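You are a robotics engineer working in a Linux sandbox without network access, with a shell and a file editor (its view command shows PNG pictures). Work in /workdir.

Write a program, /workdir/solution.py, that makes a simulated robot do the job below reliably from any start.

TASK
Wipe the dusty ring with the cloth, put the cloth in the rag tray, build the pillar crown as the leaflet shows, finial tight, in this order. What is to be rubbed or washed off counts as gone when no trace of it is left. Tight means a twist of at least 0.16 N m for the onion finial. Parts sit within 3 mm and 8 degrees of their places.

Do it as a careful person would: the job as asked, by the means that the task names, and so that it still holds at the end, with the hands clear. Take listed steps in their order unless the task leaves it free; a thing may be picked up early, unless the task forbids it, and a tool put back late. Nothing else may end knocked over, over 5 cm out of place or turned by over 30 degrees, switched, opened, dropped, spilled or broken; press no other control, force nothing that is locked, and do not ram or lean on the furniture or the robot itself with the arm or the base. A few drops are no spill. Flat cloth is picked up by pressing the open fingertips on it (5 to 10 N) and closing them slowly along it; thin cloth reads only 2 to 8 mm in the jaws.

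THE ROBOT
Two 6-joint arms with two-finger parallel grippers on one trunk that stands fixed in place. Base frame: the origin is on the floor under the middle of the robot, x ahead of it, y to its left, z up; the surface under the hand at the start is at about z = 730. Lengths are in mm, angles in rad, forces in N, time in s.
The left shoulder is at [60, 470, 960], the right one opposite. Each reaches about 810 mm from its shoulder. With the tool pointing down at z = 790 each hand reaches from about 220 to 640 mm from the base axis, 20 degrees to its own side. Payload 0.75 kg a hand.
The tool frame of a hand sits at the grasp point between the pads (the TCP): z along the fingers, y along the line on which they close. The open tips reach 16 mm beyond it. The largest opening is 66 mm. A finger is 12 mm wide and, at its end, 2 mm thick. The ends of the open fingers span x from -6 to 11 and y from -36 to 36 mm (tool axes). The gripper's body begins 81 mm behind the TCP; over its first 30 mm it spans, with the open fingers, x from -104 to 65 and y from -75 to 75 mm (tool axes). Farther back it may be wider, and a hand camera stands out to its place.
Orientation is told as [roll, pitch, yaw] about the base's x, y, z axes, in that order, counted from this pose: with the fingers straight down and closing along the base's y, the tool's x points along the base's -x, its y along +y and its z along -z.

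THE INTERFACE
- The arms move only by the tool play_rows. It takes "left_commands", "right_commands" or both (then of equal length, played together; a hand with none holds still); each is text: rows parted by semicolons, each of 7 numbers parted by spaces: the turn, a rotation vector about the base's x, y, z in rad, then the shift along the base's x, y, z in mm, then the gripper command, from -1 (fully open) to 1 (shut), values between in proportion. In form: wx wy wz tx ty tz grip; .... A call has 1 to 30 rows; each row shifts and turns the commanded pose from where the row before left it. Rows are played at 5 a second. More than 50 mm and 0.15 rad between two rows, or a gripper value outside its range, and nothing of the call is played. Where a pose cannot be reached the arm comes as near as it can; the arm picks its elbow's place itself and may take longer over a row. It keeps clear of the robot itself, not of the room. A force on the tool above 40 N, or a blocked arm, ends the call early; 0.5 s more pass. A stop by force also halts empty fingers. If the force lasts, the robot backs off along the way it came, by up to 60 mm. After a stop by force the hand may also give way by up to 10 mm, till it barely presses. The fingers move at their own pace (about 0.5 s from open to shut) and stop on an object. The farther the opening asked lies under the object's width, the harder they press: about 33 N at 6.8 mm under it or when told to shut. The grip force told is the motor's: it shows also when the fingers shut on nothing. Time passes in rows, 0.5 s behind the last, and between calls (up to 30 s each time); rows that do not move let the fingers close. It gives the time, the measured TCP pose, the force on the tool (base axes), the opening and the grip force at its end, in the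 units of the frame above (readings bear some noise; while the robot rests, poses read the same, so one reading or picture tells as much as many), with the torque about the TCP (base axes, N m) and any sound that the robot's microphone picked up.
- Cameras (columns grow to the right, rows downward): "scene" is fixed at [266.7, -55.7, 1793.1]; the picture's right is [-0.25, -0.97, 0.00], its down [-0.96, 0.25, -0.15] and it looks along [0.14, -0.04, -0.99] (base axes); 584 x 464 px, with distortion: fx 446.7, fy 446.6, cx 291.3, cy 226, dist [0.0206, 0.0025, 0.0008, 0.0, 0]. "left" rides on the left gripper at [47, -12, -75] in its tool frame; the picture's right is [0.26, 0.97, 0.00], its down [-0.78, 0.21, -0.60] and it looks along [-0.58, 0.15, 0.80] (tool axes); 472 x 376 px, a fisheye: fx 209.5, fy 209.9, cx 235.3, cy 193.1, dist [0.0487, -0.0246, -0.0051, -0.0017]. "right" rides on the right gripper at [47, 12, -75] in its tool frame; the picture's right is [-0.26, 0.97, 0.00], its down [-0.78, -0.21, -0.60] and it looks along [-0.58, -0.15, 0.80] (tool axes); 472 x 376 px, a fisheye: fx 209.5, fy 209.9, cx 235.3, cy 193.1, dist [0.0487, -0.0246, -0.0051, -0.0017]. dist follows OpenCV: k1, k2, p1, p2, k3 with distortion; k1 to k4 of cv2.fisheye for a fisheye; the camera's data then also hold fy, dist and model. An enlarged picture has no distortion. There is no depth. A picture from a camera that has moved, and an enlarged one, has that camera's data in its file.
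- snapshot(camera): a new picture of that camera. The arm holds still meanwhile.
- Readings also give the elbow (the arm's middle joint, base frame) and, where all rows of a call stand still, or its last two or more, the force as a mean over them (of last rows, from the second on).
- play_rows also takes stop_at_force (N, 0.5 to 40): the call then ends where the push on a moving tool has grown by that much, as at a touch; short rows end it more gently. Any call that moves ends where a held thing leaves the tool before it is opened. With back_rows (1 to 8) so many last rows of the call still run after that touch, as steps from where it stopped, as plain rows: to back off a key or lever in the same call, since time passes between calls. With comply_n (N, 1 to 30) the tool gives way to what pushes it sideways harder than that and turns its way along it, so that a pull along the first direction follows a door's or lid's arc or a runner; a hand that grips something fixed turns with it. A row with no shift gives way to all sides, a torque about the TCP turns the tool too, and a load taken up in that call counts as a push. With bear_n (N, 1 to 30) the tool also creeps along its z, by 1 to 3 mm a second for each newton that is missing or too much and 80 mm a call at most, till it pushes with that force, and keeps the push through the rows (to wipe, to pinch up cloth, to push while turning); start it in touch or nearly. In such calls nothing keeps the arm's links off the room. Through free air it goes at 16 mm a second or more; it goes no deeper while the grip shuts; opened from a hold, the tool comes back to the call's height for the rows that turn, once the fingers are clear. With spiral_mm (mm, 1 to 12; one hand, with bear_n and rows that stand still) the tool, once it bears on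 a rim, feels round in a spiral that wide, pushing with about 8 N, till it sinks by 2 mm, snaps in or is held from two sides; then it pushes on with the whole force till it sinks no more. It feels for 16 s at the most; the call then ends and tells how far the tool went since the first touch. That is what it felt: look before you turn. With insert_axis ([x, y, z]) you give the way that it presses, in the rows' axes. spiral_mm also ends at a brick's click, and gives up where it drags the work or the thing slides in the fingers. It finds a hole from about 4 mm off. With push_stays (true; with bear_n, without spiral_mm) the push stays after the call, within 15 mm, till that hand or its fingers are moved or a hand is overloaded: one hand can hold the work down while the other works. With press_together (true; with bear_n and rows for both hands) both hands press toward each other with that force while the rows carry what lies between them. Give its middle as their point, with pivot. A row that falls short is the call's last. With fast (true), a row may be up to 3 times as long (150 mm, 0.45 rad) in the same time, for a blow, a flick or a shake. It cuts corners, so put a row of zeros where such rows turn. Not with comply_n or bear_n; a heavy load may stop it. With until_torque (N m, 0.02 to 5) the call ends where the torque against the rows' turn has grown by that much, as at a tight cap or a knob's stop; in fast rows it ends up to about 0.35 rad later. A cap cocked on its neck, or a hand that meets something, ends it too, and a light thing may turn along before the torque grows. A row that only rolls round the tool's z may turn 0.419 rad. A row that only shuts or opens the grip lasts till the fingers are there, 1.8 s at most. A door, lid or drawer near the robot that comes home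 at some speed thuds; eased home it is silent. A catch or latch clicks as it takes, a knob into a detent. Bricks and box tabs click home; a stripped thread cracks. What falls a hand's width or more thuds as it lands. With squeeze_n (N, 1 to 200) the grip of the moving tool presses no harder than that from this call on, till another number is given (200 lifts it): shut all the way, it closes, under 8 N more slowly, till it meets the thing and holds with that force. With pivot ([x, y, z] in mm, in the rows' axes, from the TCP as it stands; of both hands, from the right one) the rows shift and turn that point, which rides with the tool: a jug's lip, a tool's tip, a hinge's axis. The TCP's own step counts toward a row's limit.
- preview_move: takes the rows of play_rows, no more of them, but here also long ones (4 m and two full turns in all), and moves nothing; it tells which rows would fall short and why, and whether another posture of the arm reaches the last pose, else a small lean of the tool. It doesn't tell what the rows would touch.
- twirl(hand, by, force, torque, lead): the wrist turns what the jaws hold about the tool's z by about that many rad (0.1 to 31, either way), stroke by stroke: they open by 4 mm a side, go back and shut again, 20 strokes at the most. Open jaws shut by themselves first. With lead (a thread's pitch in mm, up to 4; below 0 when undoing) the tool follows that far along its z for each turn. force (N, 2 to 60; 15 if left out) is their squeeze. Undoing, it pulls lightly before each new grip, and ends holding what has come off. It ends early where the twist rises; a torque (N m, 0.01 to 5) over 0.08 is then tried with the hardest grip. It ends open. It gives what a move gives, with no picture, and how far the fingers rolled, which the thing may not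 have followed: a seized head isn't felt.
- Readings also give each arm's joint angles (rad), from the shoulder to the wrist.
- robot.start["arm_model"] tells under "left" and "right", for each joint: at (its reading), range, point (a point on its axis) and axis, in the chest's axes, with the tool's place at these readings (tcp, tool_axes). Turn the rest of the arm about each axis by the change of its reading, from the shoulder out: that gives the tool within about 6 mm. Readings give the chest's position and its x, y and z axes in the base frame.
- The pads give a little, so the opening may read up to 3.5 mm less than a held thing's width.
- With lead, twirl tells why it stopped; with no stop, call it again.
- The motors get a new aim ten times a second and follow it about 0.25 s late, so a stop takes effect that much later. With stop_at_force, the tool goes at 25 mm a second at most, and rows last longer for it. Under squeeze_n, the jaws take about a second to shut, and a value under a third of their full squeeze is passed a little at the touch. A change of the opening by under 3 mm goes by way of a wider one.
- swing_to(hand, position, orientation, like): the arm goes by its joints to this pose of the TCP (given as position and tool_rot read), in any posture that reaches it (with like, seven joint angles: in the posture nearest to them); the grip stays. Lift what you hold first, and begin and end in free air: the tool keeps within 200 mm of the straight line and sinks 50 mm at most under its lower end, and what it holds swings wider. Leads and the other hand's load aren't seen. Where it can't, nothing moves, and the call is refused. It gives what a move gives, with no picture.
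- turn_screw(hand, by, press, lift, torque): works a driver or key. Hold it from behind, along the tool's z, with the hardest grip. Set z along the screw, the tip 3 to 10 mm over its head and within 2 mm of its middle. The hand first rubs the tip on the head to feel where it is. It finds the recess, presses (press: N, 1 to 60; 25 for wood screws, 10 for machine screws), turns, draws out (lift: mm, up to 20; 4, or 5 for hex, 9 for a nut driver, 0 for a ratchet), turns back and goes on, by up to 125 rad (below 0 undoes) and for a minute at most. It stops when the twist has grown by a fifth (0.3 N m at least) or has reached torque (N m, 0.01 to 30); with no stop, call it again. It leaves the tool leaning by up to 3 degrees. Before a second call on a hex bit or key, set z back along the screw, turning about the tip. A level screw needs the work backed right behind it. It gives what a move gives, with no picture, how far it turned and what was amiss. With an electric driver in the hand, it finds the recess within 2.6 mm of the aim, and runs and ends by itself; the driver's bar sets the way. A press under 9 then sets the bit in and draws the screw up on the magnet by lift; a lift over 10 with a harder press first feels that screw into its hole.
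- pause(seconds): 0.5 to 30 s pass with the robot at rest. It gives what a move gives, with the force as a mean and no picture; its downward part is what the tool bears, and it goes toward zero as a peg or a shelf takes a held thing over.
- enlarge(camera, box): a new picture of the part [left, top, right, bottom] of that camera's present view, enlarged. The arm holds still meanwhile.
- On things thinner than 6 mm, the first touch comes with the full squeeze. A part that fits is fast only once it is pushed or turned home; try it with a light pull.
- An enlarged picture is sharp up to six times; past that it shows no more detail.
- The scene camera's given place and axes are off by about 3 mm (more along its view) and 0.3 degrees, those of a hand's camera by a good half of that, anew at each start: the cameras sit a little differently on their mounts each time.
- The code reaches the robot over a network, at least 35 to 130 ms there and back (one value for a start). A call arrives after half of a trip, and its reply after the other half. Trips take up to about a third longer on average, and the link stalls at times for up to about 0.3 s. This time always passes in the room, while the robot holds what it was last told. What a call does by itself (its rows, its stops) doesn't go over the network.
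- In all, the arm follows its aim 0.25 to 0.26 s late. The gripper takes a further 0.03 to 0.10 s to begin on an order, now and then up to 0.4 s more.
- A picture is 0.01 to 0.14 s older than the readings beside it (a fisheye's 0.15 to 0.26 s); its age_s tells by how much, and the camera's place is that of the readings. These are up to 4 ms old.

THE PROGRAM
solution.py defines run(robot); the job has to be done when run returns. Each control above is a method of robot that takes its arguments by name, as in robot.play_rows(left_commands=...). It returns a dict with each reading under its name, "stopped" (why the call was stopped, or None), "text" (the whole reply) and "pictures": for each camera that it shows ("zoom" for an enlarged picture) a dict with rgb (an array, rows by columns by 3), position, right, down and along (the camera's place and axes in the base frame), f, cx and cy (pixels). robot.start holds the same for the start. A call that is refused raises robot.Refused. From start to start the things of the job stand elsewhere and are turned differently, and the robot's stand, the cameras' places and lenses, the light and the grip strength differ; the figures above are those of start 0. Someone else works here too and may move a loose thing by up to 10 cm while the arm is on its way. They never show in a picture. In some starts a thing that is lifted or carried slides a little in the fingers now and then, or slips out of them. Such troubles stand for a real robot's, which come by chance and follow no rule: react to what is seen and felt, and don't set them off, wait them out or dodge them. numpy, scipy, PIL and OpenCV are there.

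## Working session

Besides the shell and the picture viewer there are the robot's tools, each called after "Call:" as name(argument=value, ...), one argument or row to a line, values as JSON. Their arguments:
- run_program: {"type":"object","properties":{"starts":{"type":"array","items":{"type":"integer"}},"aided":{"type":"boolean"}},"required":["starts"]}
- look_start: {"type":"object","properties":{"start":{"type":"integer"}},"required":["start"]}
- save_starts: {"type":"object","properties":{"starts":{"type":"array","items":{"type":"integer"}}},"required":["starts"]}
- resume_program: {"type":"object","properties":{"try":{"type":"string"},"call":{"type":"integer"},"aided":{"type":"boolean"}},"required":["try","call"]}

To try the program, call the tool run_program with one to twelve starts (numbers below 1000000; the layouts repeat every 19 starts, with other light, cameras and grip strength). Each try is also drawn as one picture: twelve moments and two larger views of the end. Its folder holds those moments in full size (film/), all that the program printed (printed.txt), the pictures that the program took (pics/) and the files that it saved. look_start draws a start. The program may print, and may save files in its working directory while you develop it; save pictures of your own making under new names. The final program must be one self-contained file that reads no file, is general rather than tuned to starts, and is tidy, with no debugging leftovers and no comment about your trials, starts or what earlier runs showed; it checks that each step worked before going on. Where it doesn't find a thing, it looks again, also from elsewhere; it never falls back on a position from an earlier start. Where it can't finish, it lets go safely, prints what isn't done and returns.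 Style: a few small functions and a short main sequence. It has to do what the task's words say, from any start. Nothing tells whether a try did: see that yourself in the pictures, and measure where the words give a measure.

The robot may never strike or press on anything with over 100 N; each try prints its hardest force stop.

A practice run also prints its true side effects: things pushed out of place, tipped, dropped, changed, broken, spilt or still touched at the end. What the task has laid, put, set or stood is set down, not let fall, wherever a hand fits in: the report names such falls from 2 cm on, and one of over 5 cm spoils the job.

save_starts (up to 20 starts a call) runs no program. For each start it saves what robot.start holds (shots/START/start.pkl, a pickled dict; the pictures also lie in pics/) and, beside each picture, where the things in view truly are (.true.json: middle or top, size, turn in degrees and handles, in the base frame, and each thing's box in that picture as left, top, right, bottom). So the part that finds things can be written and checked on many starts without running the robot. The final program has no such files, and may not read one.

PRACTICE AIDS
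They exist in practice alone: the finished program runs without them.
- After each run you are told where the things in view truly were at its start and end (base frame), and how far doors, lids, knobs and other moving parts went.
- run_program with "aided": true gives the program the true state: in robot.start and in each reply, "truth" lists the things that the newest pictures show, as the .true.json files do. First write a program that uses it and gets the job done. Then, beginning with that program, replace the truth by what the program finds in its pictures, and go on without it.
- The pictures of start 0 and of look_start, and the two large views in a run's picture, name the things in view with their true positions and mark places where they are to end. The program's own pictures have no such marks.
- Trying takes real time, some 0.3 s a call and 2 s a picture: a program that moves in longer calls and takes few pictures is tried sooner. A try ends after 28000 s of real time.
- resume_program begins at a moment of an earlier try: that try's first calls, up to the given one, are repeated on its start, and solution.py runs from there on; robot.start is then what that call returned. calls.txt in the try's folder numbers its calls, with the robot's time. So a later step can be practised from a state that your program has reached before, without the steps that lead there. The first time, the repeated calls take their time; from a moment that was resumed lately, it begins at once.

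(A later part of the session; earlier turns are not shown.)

```bash
cd /workdir && cat dev/z11.py && cat src/h_build.py 2>/dev/null || ls src
```

```text
def plumb(ring, foot):
    p, R = ring.holder.pose()
    return p, align(R @ ring.pose[1][:, 2], foot[1][:, 2]) @ R
def state(ring,foot,tag):
    arm=ring.holder; p,R=compose(arm.pose(),ring.pose)
    T=[t for t in RB[0].truth if 'centre' in t and len(t.get('size',[]))==3 and abs(t['size'][2]-ring.solid.height)<3 and t['centre'][2]>760 and norm(level(p-t['centre']))<40]
    say(tag,'h %.1f'%height_over(ring,foot),'lean(tool)',np.degrees(np.cross(foot[1][:,2],R[:,2])@arm.pose()[1]),'E',arm.effort,'w',arm.width,'true',[(t['centre'][2],t.get('tilt')) for t in T],[t.get('tilt') for t in RB[0].truth if 'plate' in t['name']])
def run_along(ring, foot, goal, order):
    arm = ring.holder
    for attempt in range(7):
        mode=order[(attempt-1)%3] if attempt else ''
        if attempt:
            arm.relax()
            check_hold(ring, arm.look()); state(ring,foot,'BOUND')
            if mode=='ease': arm.rest(3,squeeze_n=4)
        (p,R), way = plumb(ring, foot), goal - height_over(ring, foot)
        if mode=='twist': R=turn(UP*0.15*(-1)**attempt)@R
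        for k,dz in enumerate(np.linspace(0, way, int(abs(way) / 25) + 2)[not attempt or mode=='twist':]):
            arm.move(p+UP*dz,R, step=8)
            if abs(arm.pose()[0][2] - p[2] - dz) > 11: break
        else:
            if mode=='ease': arm.rest(3,squeeze_n=200)
            return attempt,mode
        if mode=='ease': arm.relax(); arm.rest(3,squeeze_n=200)
    return None
def trial(b,ring,rng):
    arm=ring.holder; seat=b.stack_height()+24
    stance,foot=line_up(b,ring,seat,0); entry=PILLAR_TOP-ring.solid.bore
    th,ph,hard=rng.choice([3,5,7,9]),rng.choice([0,90,90,180,270,270]),rng.random()<.5
    f=unit(level(stance.rotation[:,2])); S=turn(turn(UP*np.radians(ph))@f*np.radians(th))
    top=along(foot,PILLAR_TOP)[0]; bad=(top+S@(foot[0]-top),S@foot[1])
    order=rng.permutation(['plain','twist','ease']).tolist()
    say('TRIAL',ring.name,th,ph,'hard' if hard else 'soft',order)
    ok=feel_down(ring,stance,bad,entry,9); state(ring,foot,'FELT %s'%ok); lag=0
    if hard and ok:
        z=arm.pose()[0][2]
        try: arm.shift(UP*-70,8)
        except Trouble as e: pass
        lag=arm.pose()[0][2]-z+70; arm.press(7); arm.look(); state(ring,foot,'PUSHED lag %.0f'%lag)
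    down=run_along(ring,foot,min(seat+8,height_over(ring,foot)),order)
    up=run_along(ring,foot,STUD_TOP+12,order)
    say('RESULT',ring.name,th,ph,'hard' if hard else 'soft','felt',ok,'lag %.0f'%lag,'down',down,'up',up)
def main(robot):
    b=begin(robot); rng=np.random.default_rng(int(abs(robot.start['left_position'][0]*1000)))
    persist(b,slide_plate,BUILD_REACH)
    for ring,n in ((b.rings[1],7),(b.rings[2],4),(b.rings[0],2)):
        for k in range(n):
            try:
                persist(b,fetch,ring); trial(b,ring,rng)
            except Trouble as e:
                say('FAILED',e); take_stock(b)
        if ring.holder: put_aside(b,ring)
def run(robot): dev(robot,main)


# ---------------------------------------------------------------- building

BUILD_REACH, SCREW_REACH = 665, 525  # from the left shoulder to the pillar
WRIST_END = 2.85
TIGHT, ROLL_FRICTION = 0.16, 0.06  # N m


def sweep(bench, shift):
    """The ground that the plate passes over in a slide, or None if it would leave the board or meet the tray."""
    swept = [bench.plate._replace(centre=bench.plate.centre + shift * t, radius=8) for t in np.linspace(0.1, 1, 10)]
    rims = np.array([polygon(box_corners(block, BOARD)[:4], 6)[0] for block in swept])
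    return swept if gap_to(bench.board, rims[-1]).max() < 5 and gap_to(bench.tray, rims).min() > 5 else None


def in_the_way(bench, swept):
    return [part for part in bench.loose() if min(gap_to(block, part.block().centre) for block in swept) < part.block().radius]


def hemming(bench, place, parts):
    """How much the plate, in that place, would hinder the hands from getting at these parts."""
    trial = copy(bench)
    trial.parts = [part for part in bench.parts if part.fitted]
    trial.move_plate(place)
    return sum(np.clip(easiest_grasp(trial, part) - 4, 0, 20) for part in parts if norm(level(part.pose[0] - place)) < 250)


def plan_slide(bench, reach):
    """The best stance at the pillar, the shift that brings it within reach, and the ground that the plate sweeps."""
    place, slides, best = bench.plate.centre, [], (np.inf, None, None, None)
    holds = [ideal_hold(74, tilt) for tilt in (58, 68)]
    removal = {part: 3 + easiest_grasp(bench, part) for part in bench.loose()}
    for shift in grid(312, 12, EX, EY):
        distance = norm(level(place + shift - bench.left.shoulder))
        swept = SCREW_REACH - 25 < distance < reach - 5 and sweep(bench, shift)
        if swept:
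            blockers = in_the_way(bench, swept)
            effort = norm(shift) / 60 + 3 * (distance > SCREW_REACH) + max(distance - 620, 0) / 12
            slides.append((effort + sum(map(removal.get, blockers)), shift, swept, blockers))
    for effort, shift, swept, blockers in sorted(slides, key=cost_of)[:150]:
        if effort + 1 < best[0]:
            effort += hemming(bench, place + shift, [part for part in bench.loose() if part not in blockers])
            blocks = obstacles(bench, blockers, pillar=False)
            for arm in bench.arms:
                stance = best_stance(bench, arm, upright(place), holds, WIDE_OPEN, blocks, shift, back=60)
                best = min(best, (effort + stance.cost, stance, shift, swept), key=cost_of)
    if best[1] is None:
        raise Trouble('no way to slide the plate within reach')
    return best[1:]


def slide_plate(bench, reach):
    """If the pillar is too far from the left shoulder, take hold of it and slide its plate nearer."""
    while norm(level(bench.plate.centre - bench.left.shoulder)) > reach + 8:
        stance, shift, swept = plan_slide(bench, reach)
        blockers = in_the_way(bench, swept)
        if blockers:
            relay(bench, blockers[0], swept)
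            continue
        arm, back = stance.arm, -55 * unit(level(stance.rotation[:, 2]))
        take_turn(bench, arm)
        arm.opening = WIDE_OPEN
        travel(bench, arm, arm.reach(aim(stance, upright(bench.plate.centre))[0] + back + UP * 30, stance.rotation))
        p = aim(stance, upright(sight_stack(bench, arm, 16)[0]))[0]
        arm.move(p + back * 0.7, step=10)
        arm.move(p, step=8)
        arm.grip(0)
        if not arm.grips():
            raise Trouble('the fingers did not close on the pillar')
        start = arm.pose()[0]
        arm.shift(shift, 8)
        bench.move_plate(bench.plate.centre + arm.pose()[0] - start)
        arm.grip(WIDE_OPEN)
        arm.shift(back + UP * 20)
        sight_stack(bench, arm, 16)


def sight_stack(bench, arm, reach, view=None):
    """Note where the pillar stands; returns the pose of its foot."""
    foot = sight(view or past_hand(bench, arm), 'pillar', bench.stack(), upright(bench.plate.centre), reach, 0.003)
    bench.move_plate(foot[0])
    return foot


def line_up(bench, part, seat, aside):
    """Hold a part over the pillar, or aside from it, and look at both; returns the stance and the pillar's foot."""
    arm, hover = part.holder, STUD_TOP + 16
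    stance = best_stance(bench, arm, upright(bench.plate.centre, BOARD + seat), [part.pose], opening_for(part),
                         obstacles(bench, pillar=False), UP * (hover - seat))
    if stance.hold is None:
        raise Trouble('the pillar is out of reach')
    take_turn(bench, arm)
    p, R = aim(stance, upright(bench.plate.centre, BOARD + hover))
    travel(bench, arm, arm.reach(p - R[:, 0] * aside, R))
    view = arm.look()
    if not (check_hold(part, view) and part.held_well()):
        raise Trouble('the %s has shifted in the fingers' % part.name)
    view.hide(place_points(compose(arm.pose(), part.pose), part.solid.hull))
    foot = sharpen(bench.robot, view, bench.stack(part is not bench.finial), [sight_stack(bench, arm, 14, view)],
                   [2, 2, 2, 0.006, 0.006, 0.006], focus=cuboid((-25, 25), (-25, 25), (PILLAR_TOP - 25, STUD_TOP)))
    return stance._replace(hold=part.pose), foot


def along(pose, height):
    return compose(pose, (UP * height, np.eye(3)))


def height_over(part, foot):
    return compose(part.holder.pose(), part.pose)[0][2] - foot[0][2]


def feel_down(part, stance, foot, entry, depth):
    """Lower a held part to where its hole begins, feeling round for the way if it meets a rim; tells whether it sank by depth."""
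    arm, height = part.holder, 20
    while height > 2:
        p, R = aim(stance, along(foot, entry + height))
        arm.move(p, R, step=4)
        if height < 10 and norm(level(arm.pose()[0] - p)) < 1:
            break
        height = min(height, height_over(part, foot) - entry) - 4
    arm.press(5)
    if height_over(part, foot) > entry - depth:
        arm.press(6, spiral_mm=4)
        arm.press(11)
    return height_over(part, foot) < entry - depth


def thread(bench, ring):
    """Lower the held ring over the pillar to its seat."""
    arm, seat = ring.holder, bench.stack_height()
    stance, foot = line_up(bench, ring, seat, 0)
    if not feel_down(ring, stance, foot, PILLAR_TOP - ring.solid.bore, 9):
        raise Trouble('the %s does not go on' % ring.name)
    if height_over(ring, foot) > seat + 12:
        arm.shift(UP * (seat + 8 - height_over(ring, foot)), 8)
    arm.press(7)
    say('seat', height_over(ring, foot) - seat)
    if abs(height_over(ring, foot) - seat) > 8:
        raise Trouble('the %s does not find its seat' % ring.name)
    ring.fitted = True
    let_go(ring, None, ring.solid.height + 20)


def fit(bench, ring):
    """Put the next ring on the pillar."""
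    slide_plate(bench, BUILD_REACH)
    flip(bench, ring)
    fetch(bench, ring)
    thread(bench, ring)


def roll_to(arm, goal, **options):
    """Turn the wrist's last joint alone; tells whether it met with resistance."""
    arm.relax()
    rows = arm.rows(np.linspace(arm.q, np.r_[arm.q[:5], goal], int(abs(goal - arm.q[5]) / 0.145) + 2)[1:])
    return any(arm.play(rows[first:first + 30], **options) or -arm.effort[5] > 0.2 for first in range(0, len(rows), 30))


def start_finial(bench, finial):
    """Set the finial on the stud, turn it, and try with a light pull whether the thread has caught."""
    arm = bench.left
    fetch(bench, finial)
    stance, foot = line_up(bench, finial, PILLAR_TOP, 48)
    feel_down(finial, stance, foot, STUD_TOP, 2.5)
    say('height', height_over(finial, foot))
    roll_to(arm, -WRIST_END, bear_n=3, until_torque=0.1)
    arm.shift(UP * 10, 4)
    say('height', height_over(finial, foot), arm.effort)
    if arm.effort[2] > -4.5:
        raise Trouble('the thread has not caught')
    arm.relax()
    finial.holder = finial.pose = None


def sight_finial(bench):
    """Where the finial's base is on the stud."""
    bench.finial.fitted = False
    base = sight(past_hand(bench, bench.left), 'finial', FINIAL, upright(bench.plate.centre, BOARD + PILLAR_TOP + 4), 8, 0.003)[0]
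    bench.finial.fitted = True
    bench.move_plate(base)
    return base


def regrip(bench, squeeze, height):
    """Let go of the finial, wind the wrist back, and take hold again squarely on its axis."""
    arm = bench.left
    arm.grip(WIDE_OPEN)
    arm.swing(np.r_[arm.q[:5], WRIST_END])
    R = arm.pose()[1]
    arm.move(sight_finial(bench) + UP * height, align(R[:, 2], -UP) @ R, step=3)
    arm.grip(0, squeeze_n=squeeze)
    if not arm.grips():
        raise Trouble('the fingers did not close on the finial')


def cinch(bench):
    """Bear on the finial's flange, so that the plate stays put, and turn in small steps; returns the twist reached."""
    arm, twists = bench.left, [0, 0]
    regrip(bench, 4, 28)
    arm.press(10, 15)
    arm.grip(0, squeeze_n=200)
    while len(twists) < 26 and twists[-1] < 2.3 * TIGHT and np.mean(twists[-2:]) < 1.6 * TIGHT:
        arm.play(np.outer([1, 0, 0], [0, 0, -0.04, 0, 0, 0]), bear_n=10)
        twists.append(-arm.effort[5] - ROLL_FRICTION)
        say('cinch', '%.3f %.3f' % (arm.q[5], -arm.effort[5]), arm.pose()[0], arm.width)
    return np.mean(twists[-2:])


def tighten(bench):
    """Screw the finial home, stroke by stroke."""
    arm = bench.left
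    for _ in range(12):
        regrip(bench, 10, 33)
        met = roll_to(arm, -WRIST_END, until_torque=0.08)
        say('rolled', met, '%.3f %.3f' % (arm.q[5], -arm.effort[5]), arm.pose()[0], arm.width)
        if met and cinch(bench) > 1.2 * TIGHT:
            arm.grip(WIDE_OPEN)
            return arm.shift(UP * 60)
    raise Trouble('the finial does not get tight')


def crown(bench, finial):
    """Put the finial on, unless it is no longer on the table, and tighten it."""
    slide_plate(bench, SCREW_REACH)
    if finial.pose:
        start_finial(bench, finial)
    else:
        base = level(bench.plate.centre, BOARD + PILLAR_TOP)
        stance = best_stance(bench, bench.left, (base, np.eye(3)), [ideal_hold(56, 0)], WIDE_OPEN, obstacles(bench, pillar=False))
        if stance.hold is None:
            raise Trouble('the pillar is out of reach')
        bench.left.opening = WIDE_OPEN
        travel(bench, bench.left, bench.left.reach(base + UP * 60, stance.rotation))
    tighten(bench)
```

```bash
cd /workdir && cat src/a_base* src/b_arm* src/g_handle* src/j_main*
```

```text
"""Wipe the dusty ring, lay the cloth in the tray and build the pillar crown.

The left hand builds. The right hand wipes and passes on what the left cannot reach.
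Lengths are in mm; poses are (position, rotation matrix) in the base frame.
"""
from collections import namedtuple
from copy import copy
from itertools import islice

import cv2
import numpy as np
from scipy.ndimage import map_coordinates
from scipy.optimize import linear_sum_assignment
from scipy.spatial.transform import Rotation

EX, EY, UP = np.eye(3)
TABLE, BOARD = 730.0, 742.0
COLLAR, PILLAR_TOP, STUD_TOP = 12, 137, 149  # heights over the board
BOARD_SIZE, TRAY_SIZE, PLATE_SIZE = (560, 400), (160, 160), (120, 120)


class Trouble(Exception):
    """A step did not work."""


# ---------------------------------------------------------------- geometry

def turn(vector):
    return cv2.Rodrigues(np.array(vector, float))[0]


def turn_of(matrix):
    return Rotation.from_matrix(matrix).as_rotvec()


def norm(v):
    return np.linalg.norm(v, axis=-1)


def unit(v):
    return v / (norm(v)[..., None] + 1e-12)


def level(p, z=0.0):
    return np.multiply(p, [1, 1, 0]) + UP * z


def heading(degrees):
    return np.array([np.cos(np.radians(degrees)), np.sin(np.radians(degrees)), 0])


def angle(a, b):
    return np.degrees(np.arccos(np.clip(unit(a) @ unit(b), -1, 1)))


def align(a, b):
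    """The shortest rotation that takes direction a to direction b."""
    return turn(unit(np.cross(a, b)) * np.radians(angle(a, b)))


def tool(azimuth, tilt, roll=0):
    """Fingers leaning by tilt toward azimuth (degrees); at roll 0 the camera is below them."""
    a, t, r = np.radians([azimuth, tilt, roll])
    return turn(UP * a) @ turn(-EY * t) @ np.diag([-1.0, 1, -1]) @ turn(UP * r)


def compose(a, b):
    return a[0] + a[1] @ b[0], a[1] @ b[1]


def place_points(pose, points):
    return pose[0] + points @ pose[1].T


def invert(a):
    return -a[0] @ a[1], a[1].T


def upright(place, z=BOARD):
    return level(place, z), np.eye(3)


def above(pose, height):
    return pose[0] + UP * height, pose[1]


def corners(centre, size, yaw):
    signs = np.array([[1, 1, 0], [-1, 1, 0], [-1, -1, 0], [1, -1, 0]])
    return centre + (signs * [size[0] / 2, size[1] / 2, 0]) @ turn(UP * yaw).T


# ---------------------------------------------------------------- arms

UPPER_ARM, FOREARM, HAND, ELBOW_BEND = 305.9, 300.0, 199.7, 0.1974
FLANGE = np.array([[0, 0, 1.0], [0, 1, 0], [-1, 0, 0]])
COMPLIANCE = np.array([5, 6.4, 3, 9, 11, 45]) / 1000  # rad per N m
WIDE_OPEN = 66.0
PINCH = np.array([3.5, 0, 10])  # the point between the pads, in tool axes, where a part is held
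FINGER = np.array([(-1.3, 16), (8.6, 16), (21, -38), (30, -50), (22, -73), (-22, -73), (-28, -53)])


def cuboid(*spans):
    """Points at most 25 mm apart that fill a box."""
    return np.stack(np.meshgrid(*[np.linspace(a, b, int((b - a) / 25) + 2) for a, b in spans]), -1).reshape(-1, 3)


PALM = [cuboid((-37, 32), (-77, 77), (-113, -73)), cuboid((-118, -66), (-25, 25), (-142, -93)),
        cuboid((42, 66), (-25, 25), (-97, -73)), cuboid((-42, 30), (-30, 30), (-235, -113))]


def fingers(opening):
    """Points on the edges of both fingers, in tool axes."""
    x, z = np.linspace(FINGER, np.roll(FINGER, -1, 0), 6, endpoint=False).reshape(-1, 2).T
    half = np.r_[np.c_[x, opening / 2 + 0.13 * (16 - z), z], np.c_[x, opening / 2 + 2 + 0.39 * (16 - z), z]]
    return [half, half * [1, -1, 1]]


def shoulder_load(q):
    return 5.7 * np.sin(q[1] + ELBOW_BEND) + 3.9 * np.sin(q[1] + q[2])


def friction(q, way):
    """The efforts that the joints need to move, each in its way."""
    load = shoulder_load(q)
    return way * [0.3, 0.35 + 0.42 * abs(load), 1.8, 0.08, 0.37, 0.03] - [0, 0.5 + 0.06 * load, 0.2, 0, 0, 0]


class Arm:
    """One arm: kinematics, calibration, and motion that allows for droop and friction."""

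    def __init__(self, robot, side):
        self.robot, self.side = robot, side
        self.sign = 1 if side == 'left' else -1
        self.shoulder = np.array([60.0, 470.0 * self.sign, 960.0])
        self.errors = np.zeros(16)  # joint offsets, shoulder shift, camera shift, camera turn, hand length
        self.opening, self.gains = WIDE_OPEN, 1
        self.read(robot.start)
        (p, R), picture = self.forward(self.q), robot.start['pictures'][side]
        self.mount = R.T @ (picture['position'] - p), R.T @ axes_of(picture)

    def read(self, reply):
        """Note the joint angles, the opening, and the torque that each motor exerts beyond the arm's weight."""
        q = np.delete(reply[self.side + '_joint angles'], 2)
        p, R = self.forward(q)
        nearby = [self.forward(q + d) for d in np.eye(6) / 1000]
        shifts = np.array([p1 - p for p1, _ in nearby[:3]])
        self.q = q + np.linalg.solve(shifts.T, reply[self.side + '_position'] - p) @ np.eye(3, 6) / 1000
        self.width = reply[self.side + '_width']
        force = reply.get(self.side + '_mean force', reply[self.side + '_wrist_force'])
        self.effort = -np.r_[[(p1 - p - (R1 - R)[:, 2] * HAND) @ force for p1, R1 in nearby[:3]],
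                             [1000 * turn_of(R1 @ R.T) @ reply[self.side + '_ft_torque'] for _, R1 in nearby[3:]]]
        return reply

    def forward(self, q):
        m = -self.sign
        waist = turn(UP * m * q[0])
        elbow = self.shoulder + waist @ turn(EY * (q[1] + ELBOW_BEND)) @ UP * UPPER_ARM
        fore = waist @ turn(EY * (q[1] + q[2] - np.pi / 2))
        hand = fore @ turn(EX * m * q[3]) @ turn(EY * q[4]) @ turn(EX * m * q[5])
        return elbow + fore[:, 0] * FOREARM + hand[:, 0] * HAND, hand @ FLANGE

    def pose(self, q=None, errors=None):
        """Where the tool truly is when the joints read q."""
        e = self.errors if errors is None else errors
        p, R = self.forward((self.q if q is None else q) + e[:6])
        return p + e[6:9] + R[:, 2] * e[15], R

    def camera(self, q=None, errors=None):
        e = self.errors if errors is None else errors
        p, R = self.pose(q, e)
        return p + R @ (self.mount[0] + e[9:12]), R @ turn(e[12:15]) @ self.mount[1]

    def solve(self, p, R):
        """Joint readings that bring the tool to a pose, or None out of reach."""
        d = p - self.errors[6:9] - R[:, 2] * (HAND + self.errors[15]) - self.shoulder
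        span, m = norm(d), -self.sign
        if not 150 < span < UPPER_ARM + FOREARM - 2:
            return None
        azimuth, rise = np.arctan2(d[1], d[0]), np.arcsin(d[2] / span)
        a = np.arccos((UPPER_ARM ** 2 + span ** 2 - FOREARM ** 2) / (2 * UPPER_ARM * span))
        b = np.arccos((FOREARM ** 2 + span ** 2 - UPPER_ARM ** 2) / (2 * FOREARM * span))
        lift = np.pi / 2 - rise - a - ELBOW_BEND
        M = (turn(UP * azimuth) @ turn(EY * (b - rise))).T @ R @ FLANGE.T
        wrist = m * np.arctan2(M[1, 0], -M[2, 0]), np.arccos(np.clip(M[0, 0], -1, 1)), m * np.arctan2(M[0, 1], M[0, 2])
        return np.array([m * azimuth, lift, b - rise + np.pi / 2 - lift, *wrist]) - self.errors[:6]

    def reach(self, p, R):
        q = self.solve(p, R)
        if q is None:
            raise Trouble('the %s hand cannot reach %s' % (self.side, np.round(p)))
        return q

    def command(self, q, effort):
        """The commanded pose under which the soft joints stand at q and exert that effort."""
        return self.forward(q + COMPLIANCE * effort - np.eye(6)[1] * 0.0025 * shoulder_load(q))

    def rows(self, path, slack=False):
        """Command rows that take the joints through path; with slack, those that stay put stop pushing."""
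        rows, last, effort = [], self.q, friction(self.q, np.zeros(6)) if slack else self.effort
        p0, R0 = self.command(last, self.effort)
        for q in path:
            moving = np.abs(q - last) > 4e-4
            last, effort = np.where(moving, q, last), np.where(moving, friction(q, np.sign(q - last)), effort)
            p1, R1 = self.command(q, effort)
            step = np.r_[turn_of(R1 @ R0.T), p1 - p0]
            parts = int(max(norm(step[:3]) / 0.148, norm(step[3:]) / 49)) + 1
            rows += [step / parts] * parts
            p0, R0 = p1, R1
        return rows

    def send(self, rows, **options):
        text = ';'.join(' '.join('%.5f' % v for v in row) for row in rows)
        return self.read(self.robot.play_rows(**{self.side + '_commands': text}, **options))

    def play(self, rows, openings=None, **options):
        """Play any number of rows; returns why they were stopped, if they were."""
        openings = [self.opening] * len(rows) if openings is None else openings
        rows, self.opening = np.c_[rows, 1 - 2 * np.array(openings) / WIDE_OPEN], openings[-1]
        for first in range(0, len(rows), 30):
            stopped = self.send(rows[first:first + 30], **options)['stopped']
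            if stopped:
                self.send([rows[-1] * np.eye(7)[6]] * 2)
                return stopped

    def follow(self, path):
        """Go along a joint path and come to rest."""
        stopped = self.play(self.rows(path + path[-1:] * 3))
        if stopped:
            raise Trouble(stopped)

    def joint_path(self, start, goal, step=1):
        fine = [self.forward(q) for q in np.linspace(start, goal, 7)]
        steps = [max(norm(b[0] - a[0]) / 40, norm(turn_of(b[1] @ a[1].T)) / 0.13) for a, b in zip(fine, fine[1:])]
        count = int(max(6 * max(steps), np.abs(goal - start).max() / 0.17) / step) + 1
        return list(np.linspace(start, goal, count + 1)[1:])

    def line(self, start, goal, step):
        """Joint path along a straight line between two poses."""
        shift, spin = goal[0] - start[0], turn_of(goal[1] @ start[1].T)
        count = int(max(norm(shift) / step, norm(spin) * 250 / step)) + 1
        return [self.reach(start[0] + shift * t, turn(spin * t) @ start[1]) for t in np.linspace(0, 1, count + 1)[1:]]

    def swing(self, goal):
        self.follow(self.joint_path(self.q, goal))

    def move(self, p, R=None, step=20):
        self.follow(self.line(self.pose(), (p, self.pose()[1] if R is None else R), step))

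    def shift(self, by, step=12):
        self.move(self.pose()[0] + by, step=step)

    def rest(self, count, **options):
        return self.play([np.zeros(6)] * count, **options)

    def relax(self):
        self.play(self.rows([self.q] * 3, slack=True))

    def grip(self, opening, **options):
        self.opening = opening
        self.rest(2, **options)

    def grips(self):
        return self.width > 20

    def press(self, force, count=9, **options):
        """Creep down until the tool bears with that force."""
        return self.rest(count, bear_n=force, insert_axis=[0, 0, -1], **options)

    def look(self):
        return View(self.robot.snapshot(camera=self.side)['pictures'][self.side], self.camera(), self.side, self.gains)

    def body(self, q, hand):
        """Points on the hand, given in tool axes, and under the forearm."""
        p, R = self.pose(q)
        elbow = self.shoulder + turn(-UP * self.sign * q[0]) @ turn(EY * (q[1] + ELBOW_BEND)) @ UP * UPPER_ARM
        forearm = np.linspace(p - R[:, 2] * HAND, elbow, 11)[:6, None] + grid(22, 44, EX, EY) - UP * 35
        return np.vstack([place_points((p, R), hand), forearm.reshape(-1, 3)])


# ---------------------------------------------------------------- picking and placing

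def sharpen(robot, view, solid, guesses, spread, frame=np.eye(3), focus=None):
    """Refine the guessed poses in an enlarged picture and return the best."""
    view = view.enlarge(robot, place_points(guesses[0], solid.hull if focus is None else focus))
    return max((refine(view, solid, pose, spread, frame, (10, 7, 5, 3, 3)) for pose in guesses), key=lambda f: f.score).pose


def sight(view, name, solid, pose, reach, lean, least=0.1):
    """The exact pose of something that is expected within reach of a pose."""
    guesses = [above(pose, dz) for dz in (0, -3, 3)[:1 + 2 * (reach > 5)]]
    found = locate(view, solid, guesses, grid(reach, 0.7, EX, EY), [2, 2, 2, lean, lean, lean])
    if found.quality < least:
        raise Trouble('the %s is not where it was' % name)
    return found.pose


def swung(part, pose, axis, most, step):
    """A pose and its neighbours, turned by up to so many degrees about the line on which the part is pinched."""
    p, R = pose
    pinch = p + R[:, 2] * part.solid.pinch
    swings = [turn(axis * np.radians(a)) for a in sorted(np.arange(-most, most + 1, step), key=abs)]
    return [(pinch + S @ (p - pinch), S @ R) for S in swings]


def check_hold(part, view):
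    """See how a part now sits between the fingers; tells whether it could be made out."""
    arm = part.holder
    if not arm.grips():
        raise Trouble('the %s has slipped out of the fingers' % part.name)
    pose, axes = compose(arm.pose(), part.pose), arm.pose()[1]
    for reach, swing in ((5, 10), (14, 60)):
        shifts = (grid(reach, 1, axes[:, 0], axes[:, 2]) + grid(1, 1, axes[:, 1])[:, None]).reshape(-1, 3)
        found = locate(view, part.solid, swung(part, pose, axes[:, 1], swing, 5), shifts, [2, 1, 2, 0.02, 0.1, 0.02], axes)
        if found.quality > 0.2:
            break
    if found.quality > 0.1:
        pose = sharpen(arm.robot, view, part.solid, swung(part, found.pose, axes[:, 1], 9, 3), [1, 1, 1, 0.015, 0.04, 0.015], axes)
        part.pose = compose(invert(arm.pose()), pose)
    return found.quality > 0.1


def close_on(part, arm, pose):
    """Shut the fingers on a part at a pose, which centres it between them."""
    p, R = compose(invert(arm.pose()), pose)
    arm.grip(0)
    if not arm.grips():
        raise Trouble('the fingers did not close on the %s' % part.name)
    part.pose, part.holder = (p - EY * (p + R[:, 2] * part.solid.pinch), R), arm


def pick(bench, part, stance):
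    """Look at a part from above, go down round it, close the fingers and lift it."""
    arm, rise = stance.arm, part.solid.height + 22
    take_turn(bench, arm)
    arm.opening = opening_for(part)
    travel(bench, arm, arm.reach(*aim(stance, above(part.pose, rise))))
    lean = 0.01 if part.pose[1][2, 2] > 0.99 else 0.06
    for reach, height in ((16, rise - 12), (4, 0)):
        view = arm.look()
        part.pose = sight(view, part.name, part.solid, part.pose, reach, lean, 0.15)
        if not height:
            part.pose = sharpen(bench.robot, view, part.solid, [part.pose], [2, 2, 2, lean, lean, lean])
        arm.move(*aim(stance, above(part.pose, height)), step=7)
    close_on(part, arm, part.pose)
    arm.shift(UP * 30)
    check_hold(part, arm.look())


def let_go(part, pose, rise):
    arm = part.holder
    arm.grip(opening_for(part))
    part.pose, part.holder, part.lost = pose, None, False
    arm.shift(UP * rise)


def low_hold(part, hold):
    """A hold, swung back so far that the palm will stay off the board, which then rights the part."""
    most = 45 + 0.6 * part.solid.pinch
    return min(swung(part, hold, EY, 60, 3), key=lambda other: max(angle(other[1][:, 2], -UP), most))


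def set_down(bench, part, place):
    arm, pose = part.holder, upright(place)
    stance = best_stance(bench, arm, pose, [low_hold(part, part.pose)], opening_for(part), obstacles(bench))
    if stance.hold is None:
        raise Trouble('no room to set the %s down' % part.name)
    take_turn(bench, arm)
    travel(bench, arm, arm.reach(*aim(stance, above(pose, 30))))
    check_hold(part, arm.look())
    stance = stance._replace(hold=low_hold(part, part.pose))
    sag = part.solid.radius * norm(np.cross(stance.hold[1][:, 2], part.pose[1][:, 2]))
    arm.move(*aim(stance, above(pose, 5 + sag)), step=6)
    arm.press(3 + sag / 3)
    let_go(part, pose, part.solid.height + 25)


def free_places(bench, part, step, blocks):
    """Places on the board with room for a part."""
    places = bench.board.centre + grid(275, step, EX, EY)
    room = np.min([gap_to(block, places) for block in blocks], 0) - part.solid.radius
    return places[(room > 20) & (gap_to(bench.board, places) < -part.solid.radius - 10)]


def best_place(bench, part, grasps, avoid=()):
    """The best of some grasps, and where to set the part down with it.

    Best is a place where the left hand can take it as it needs to, next one where it can take it at all.
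    """
    best, blocks = (np.inf, None, None), obstacles(bench, [part]) + [bench.tray, bench.plate]
    for step, tilt, toll in ((25, part.tilts[0], 0), (12.5, 35, 8)):
        places = [(toll + min(grasp_for(bench, bench.left, part, [tilt], upright(place)).cost, 40), place)
                  for place in free_places(bench, part, step, [*blocks, *avoid]) if best[0] > toll + 4]
        for later, place in sorted(places, key=cost_of):
            for grasp in grasps:
                if later + grasp.cost < best[0]:
                    drop = best_stance(bench, grasp.arm, upright(place), [low_hold(part, grasp.hold)], opening_for(part), blocks)
                    best = min(best, (later + grasp.cost + drop.cost, grasp, place), key=cost_of)
    if best[1] is None:
        raise Trouble('no way to move the %s' % part.name)
    return best[1:]


def put_aside(bench, part):
    """Set a held part down where the left hand can pick it up."""
    set_down(bench, part, best_place(bench, part, [Stance(0, part.holder, part.pose, None)])[1])


def relay(bench, part, avoid=()):
    """Carry a part to where the left hand can pick it up."""
    grasp, place = best_place(bench, part, any_grasps(bench, part), avoid)
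    pick(bench, part, grasp)
    set_down(bench, part, place)


def fetch(bench, part):
    """Get a part well into the left hand, by way of another place if need be."""
    if part.holder and part.held_well():
        return
    if part.holder:
        put_aside(bench, part)
    if not part.pose:
        raise Trouble('the %s is not in sight' % part.name)
    for bearable in (9, 14):
        if grasp_for(bench, bench.left, part, part.tilts).cost > bearable:
            relay(bench, part)
    stance = grasp_for(bench, bench.left, part, part.tilts)
    if stance.hold is None:
        raise Trouble('no room to grasp the %s' % part.name)
    pick(bench, part, stance)


def facing(bench, pose, distance, tilt=0):
    """The right hand's pose on the axis of a presented ring, with its fingers across those of the left."""
    axis = pose[1][:, 2]
    across = unit(np.cross(axis, bench.left.pose()[1][:, 1]))
    R = np.array([np.cross(across, axis), across, axis]).T @ turn(-EY * np.radians(tilt))
    return pose[0] - axis * distance - R @ PINCH, R


def present(bench, ring, tilt=0):
    """Hold a ring up in the left hand, underside toward the right hand; returns its pose as the right hand sees it."""
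    left, right = bench.arms
    fetch(bench, ring)
    postures = [left.reach(np.array([390.0, 0, z]), tool(-100, 90, 150)) for z in (930, 980, 1040)]
    travel(bench, left, max(postures, key=lambda q: min(clearance(obstacles(bench), left.body(q, np.vstack(PALM))), 25)))
    p, R = pose = compose(left.pose(), ring.pose)
    right.opening = WIDE_OPEN
    travel(bench, right, right.reach(*facing(bench, pose, 90, tilt)))
    right.move(*facing(bench, pose, 40, tilt))
    found = locate(right.look(), ring.solid, [(p + R[:, 2] * d, R) for d in (0, -4, 4, -8, 8)],
                   grid(16, 0.8, *R.T[:2]), [3, 3, 3, 0.03, 0.03, 0.03])
    if found.quality < 0.12:
        raise Trouble('the right hand does not see the %s' % ring.name)
    return found.pose


def flip(bench, ring):
    """If a ring stands the wrong way up, turn it over by passing it to the right hand, which sets it down."""
    left, right = bench.arms
    if ring.solid is ring.shapes[0]:
        return
    pose = present(bench, ring, 30)
    right.move(*facing(bench, pose, -5, 30), step=6)
    close_on(ring, right, pose)
    ring.solid, ring.pose = ring.shapes[0], compose(ring.pose, (UP * ring.solid.height, turn(EX * np.pi)))
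    left.grip(WIDE_OPEN)
    left.shift(-left.pose()[1][:, 2] * 70)
    check_hold(ring, right.look())
    put_aside(bench, ring)


# ---------------------------------------------------------------- the job

def prepare(bench):
    """Find the board, calibrate both arms on it and find the things of the job."""
    find_board(bench, bench.robot.start['pictures']['scene'])
    bench.right.swing(PARK)
    if not bench.board:
        bench.left.swing(PARK)
        find_board(bench, bench.robot.snapshot(camera='scene')['pictures']['scene'])
    if not bench.board:
        raise Trouble('the board is not in sight')
    for arm in bench.arms:
        calibrate(bench, arm)
    survey(bench)


def get_clear(bench):
    """Note what has slipped out of the fingers, and take both hands up out of the way."""
    left, right = bench.arms
    for arm in bench.arms:
        arm.rest(2, squeeze_n=200)
    for part in bench.parts:
        if part.holder and not part.holder.grips():
            part.holder = part.pose = None
    if right.width < 0.8:
        bench.cloth_holder = None
    for arm in (right, left):
        if not bench.load(arm):
            arm.grip(WIDE_OPEN)
        if norm(left.pose()[0] - right.pose()[0]) < 120:
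            arm.shift(-arm.pose()[1][:, 2] * 70)
        if arm.pose()[0][2] < 940:
            arm.move(*arm.pose(raised(arm, arm.q, 940)), step=12)
        travel(bench, arm, overview(arm))


def suspects(bench, part):
    """Places where a fallen part may be, the likeliest first."""
    if part.pose:
        yield level(part.pose[0])
    part.pose, spots = None, []
    for arm in bench.arms:
        travel(bench, arm, overview(arm))
    for views in islice(viewpoints(bench), 2):
        mask(views, bench.tray, bench.cloth, bench.plate, *bench.column(), *(other.block() for other in bench.loose()))
        spots += odd_spots(bench, views, 2)
    yield from spots
    for block in [bench.plate] + [bench.tray] * (not bench.stowed):
        yield from corners(block.centre, (64, 64), block.yaw)


def inspect(bench, part, spot):
    """Look at a spot from close by and from the side; tells whether a fallen part is there, and notes how it lies."""
    pose, holds = upright(spot, BOARD + 85), [ideal_hold(0, tilt) for tilt in (45, 30, 15)]
    stance = min((best_stance(bench, arm, pose, holds, WIDE_OPEN, obstacles(bench))
                  for arm in bench.arms if not bench.load(arm)), key=cost_of)
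    if stance.hold is None:
        return bool(part.pose)
    take_turn(bench, stance.arm)
    stance.arm.opening = WIDE_OPEN
    travel(bench, stance.arm, stance.arm.reach(*aim(stance, pose)))
    found = fit_part(bench, past_hand(bench, stance.arm), part, spot, any_way=True)
    say('found', '%.1f %.2f' % found[:2], found.pose[0], angle(found.pose[1][:, 2], UP), _true(found.solid, found.pose))
    there = found.quality > 0.2 and found.score > 8
    if there:
        part.note(found)
    return there


def take_stock(bench):
    """Get clear, find everything anew and put down what the hands still hold."""
    get_clear(bench)
    if bench.cloth_holder and not bench.wiped:
        lay_cloth(bench, bench.cloth_home)
        travel(bench, bench.right, overview(bench.right))
    survey(bench)
    for part in bench.parts:
        if part.holder:
            put_aside(bench, part)
    for part in bench.parts:
        if part.lost and not part.fitted:
            any(inspect(bench, part, spot) for spot in suspects(bench, part))


def persist(bench, step, *things):
    """Try a step until it works, taking stock after each failure."""
    for attempt in range(6):
        try:
            if attempt:
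                take_stock(bench)
            return step(bench, *things)
        except (Trouble, bench.robot.Refused) as trouble:
            reason = trouble
    raise Trouble(reason)


def withdraw(bench):
    """Put down whatever is still held and park both arms."""
    get_clear(bench)
    for part in bench.parts:
        if part.holder:
            put_aside(bench, part)
    if bench.cloth_holder:
        lay_cloth(bench, bench.cloth_home)
    for arm in bench.arms:
        travel(bench, arm, PARK)


def run(robot):
    bench = Bench(robot)
    steps = [('bring the pillar within reach', slide_plate, BUILD_REACH),
             ('wipe the dusty ring', wipe, bench.rings[0]),
             ('put the cloth in the tray', stow_cloth),
             *[('fit the ' + ring.name, fit, ring) for ring in bench.rings],
             ('screw on the finial', crown, bench.finial)]
    try:
        prepare(bench)
        while steps:
            persist(bench, *steps[0][1:])
            steps.pop(0)
    except (Trouble, robot.Refused) as trouble:
        print('Gave up, as %s. Not done: %s.' % (trouble, ', '.join(step[0] for step in steps)))
    try:
        if bench.plate:
            withdraw(bench)
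    except (Trouble, robot.Refused) as trouble:
        print('The hands are not put away, as %s.' % trouble)
```

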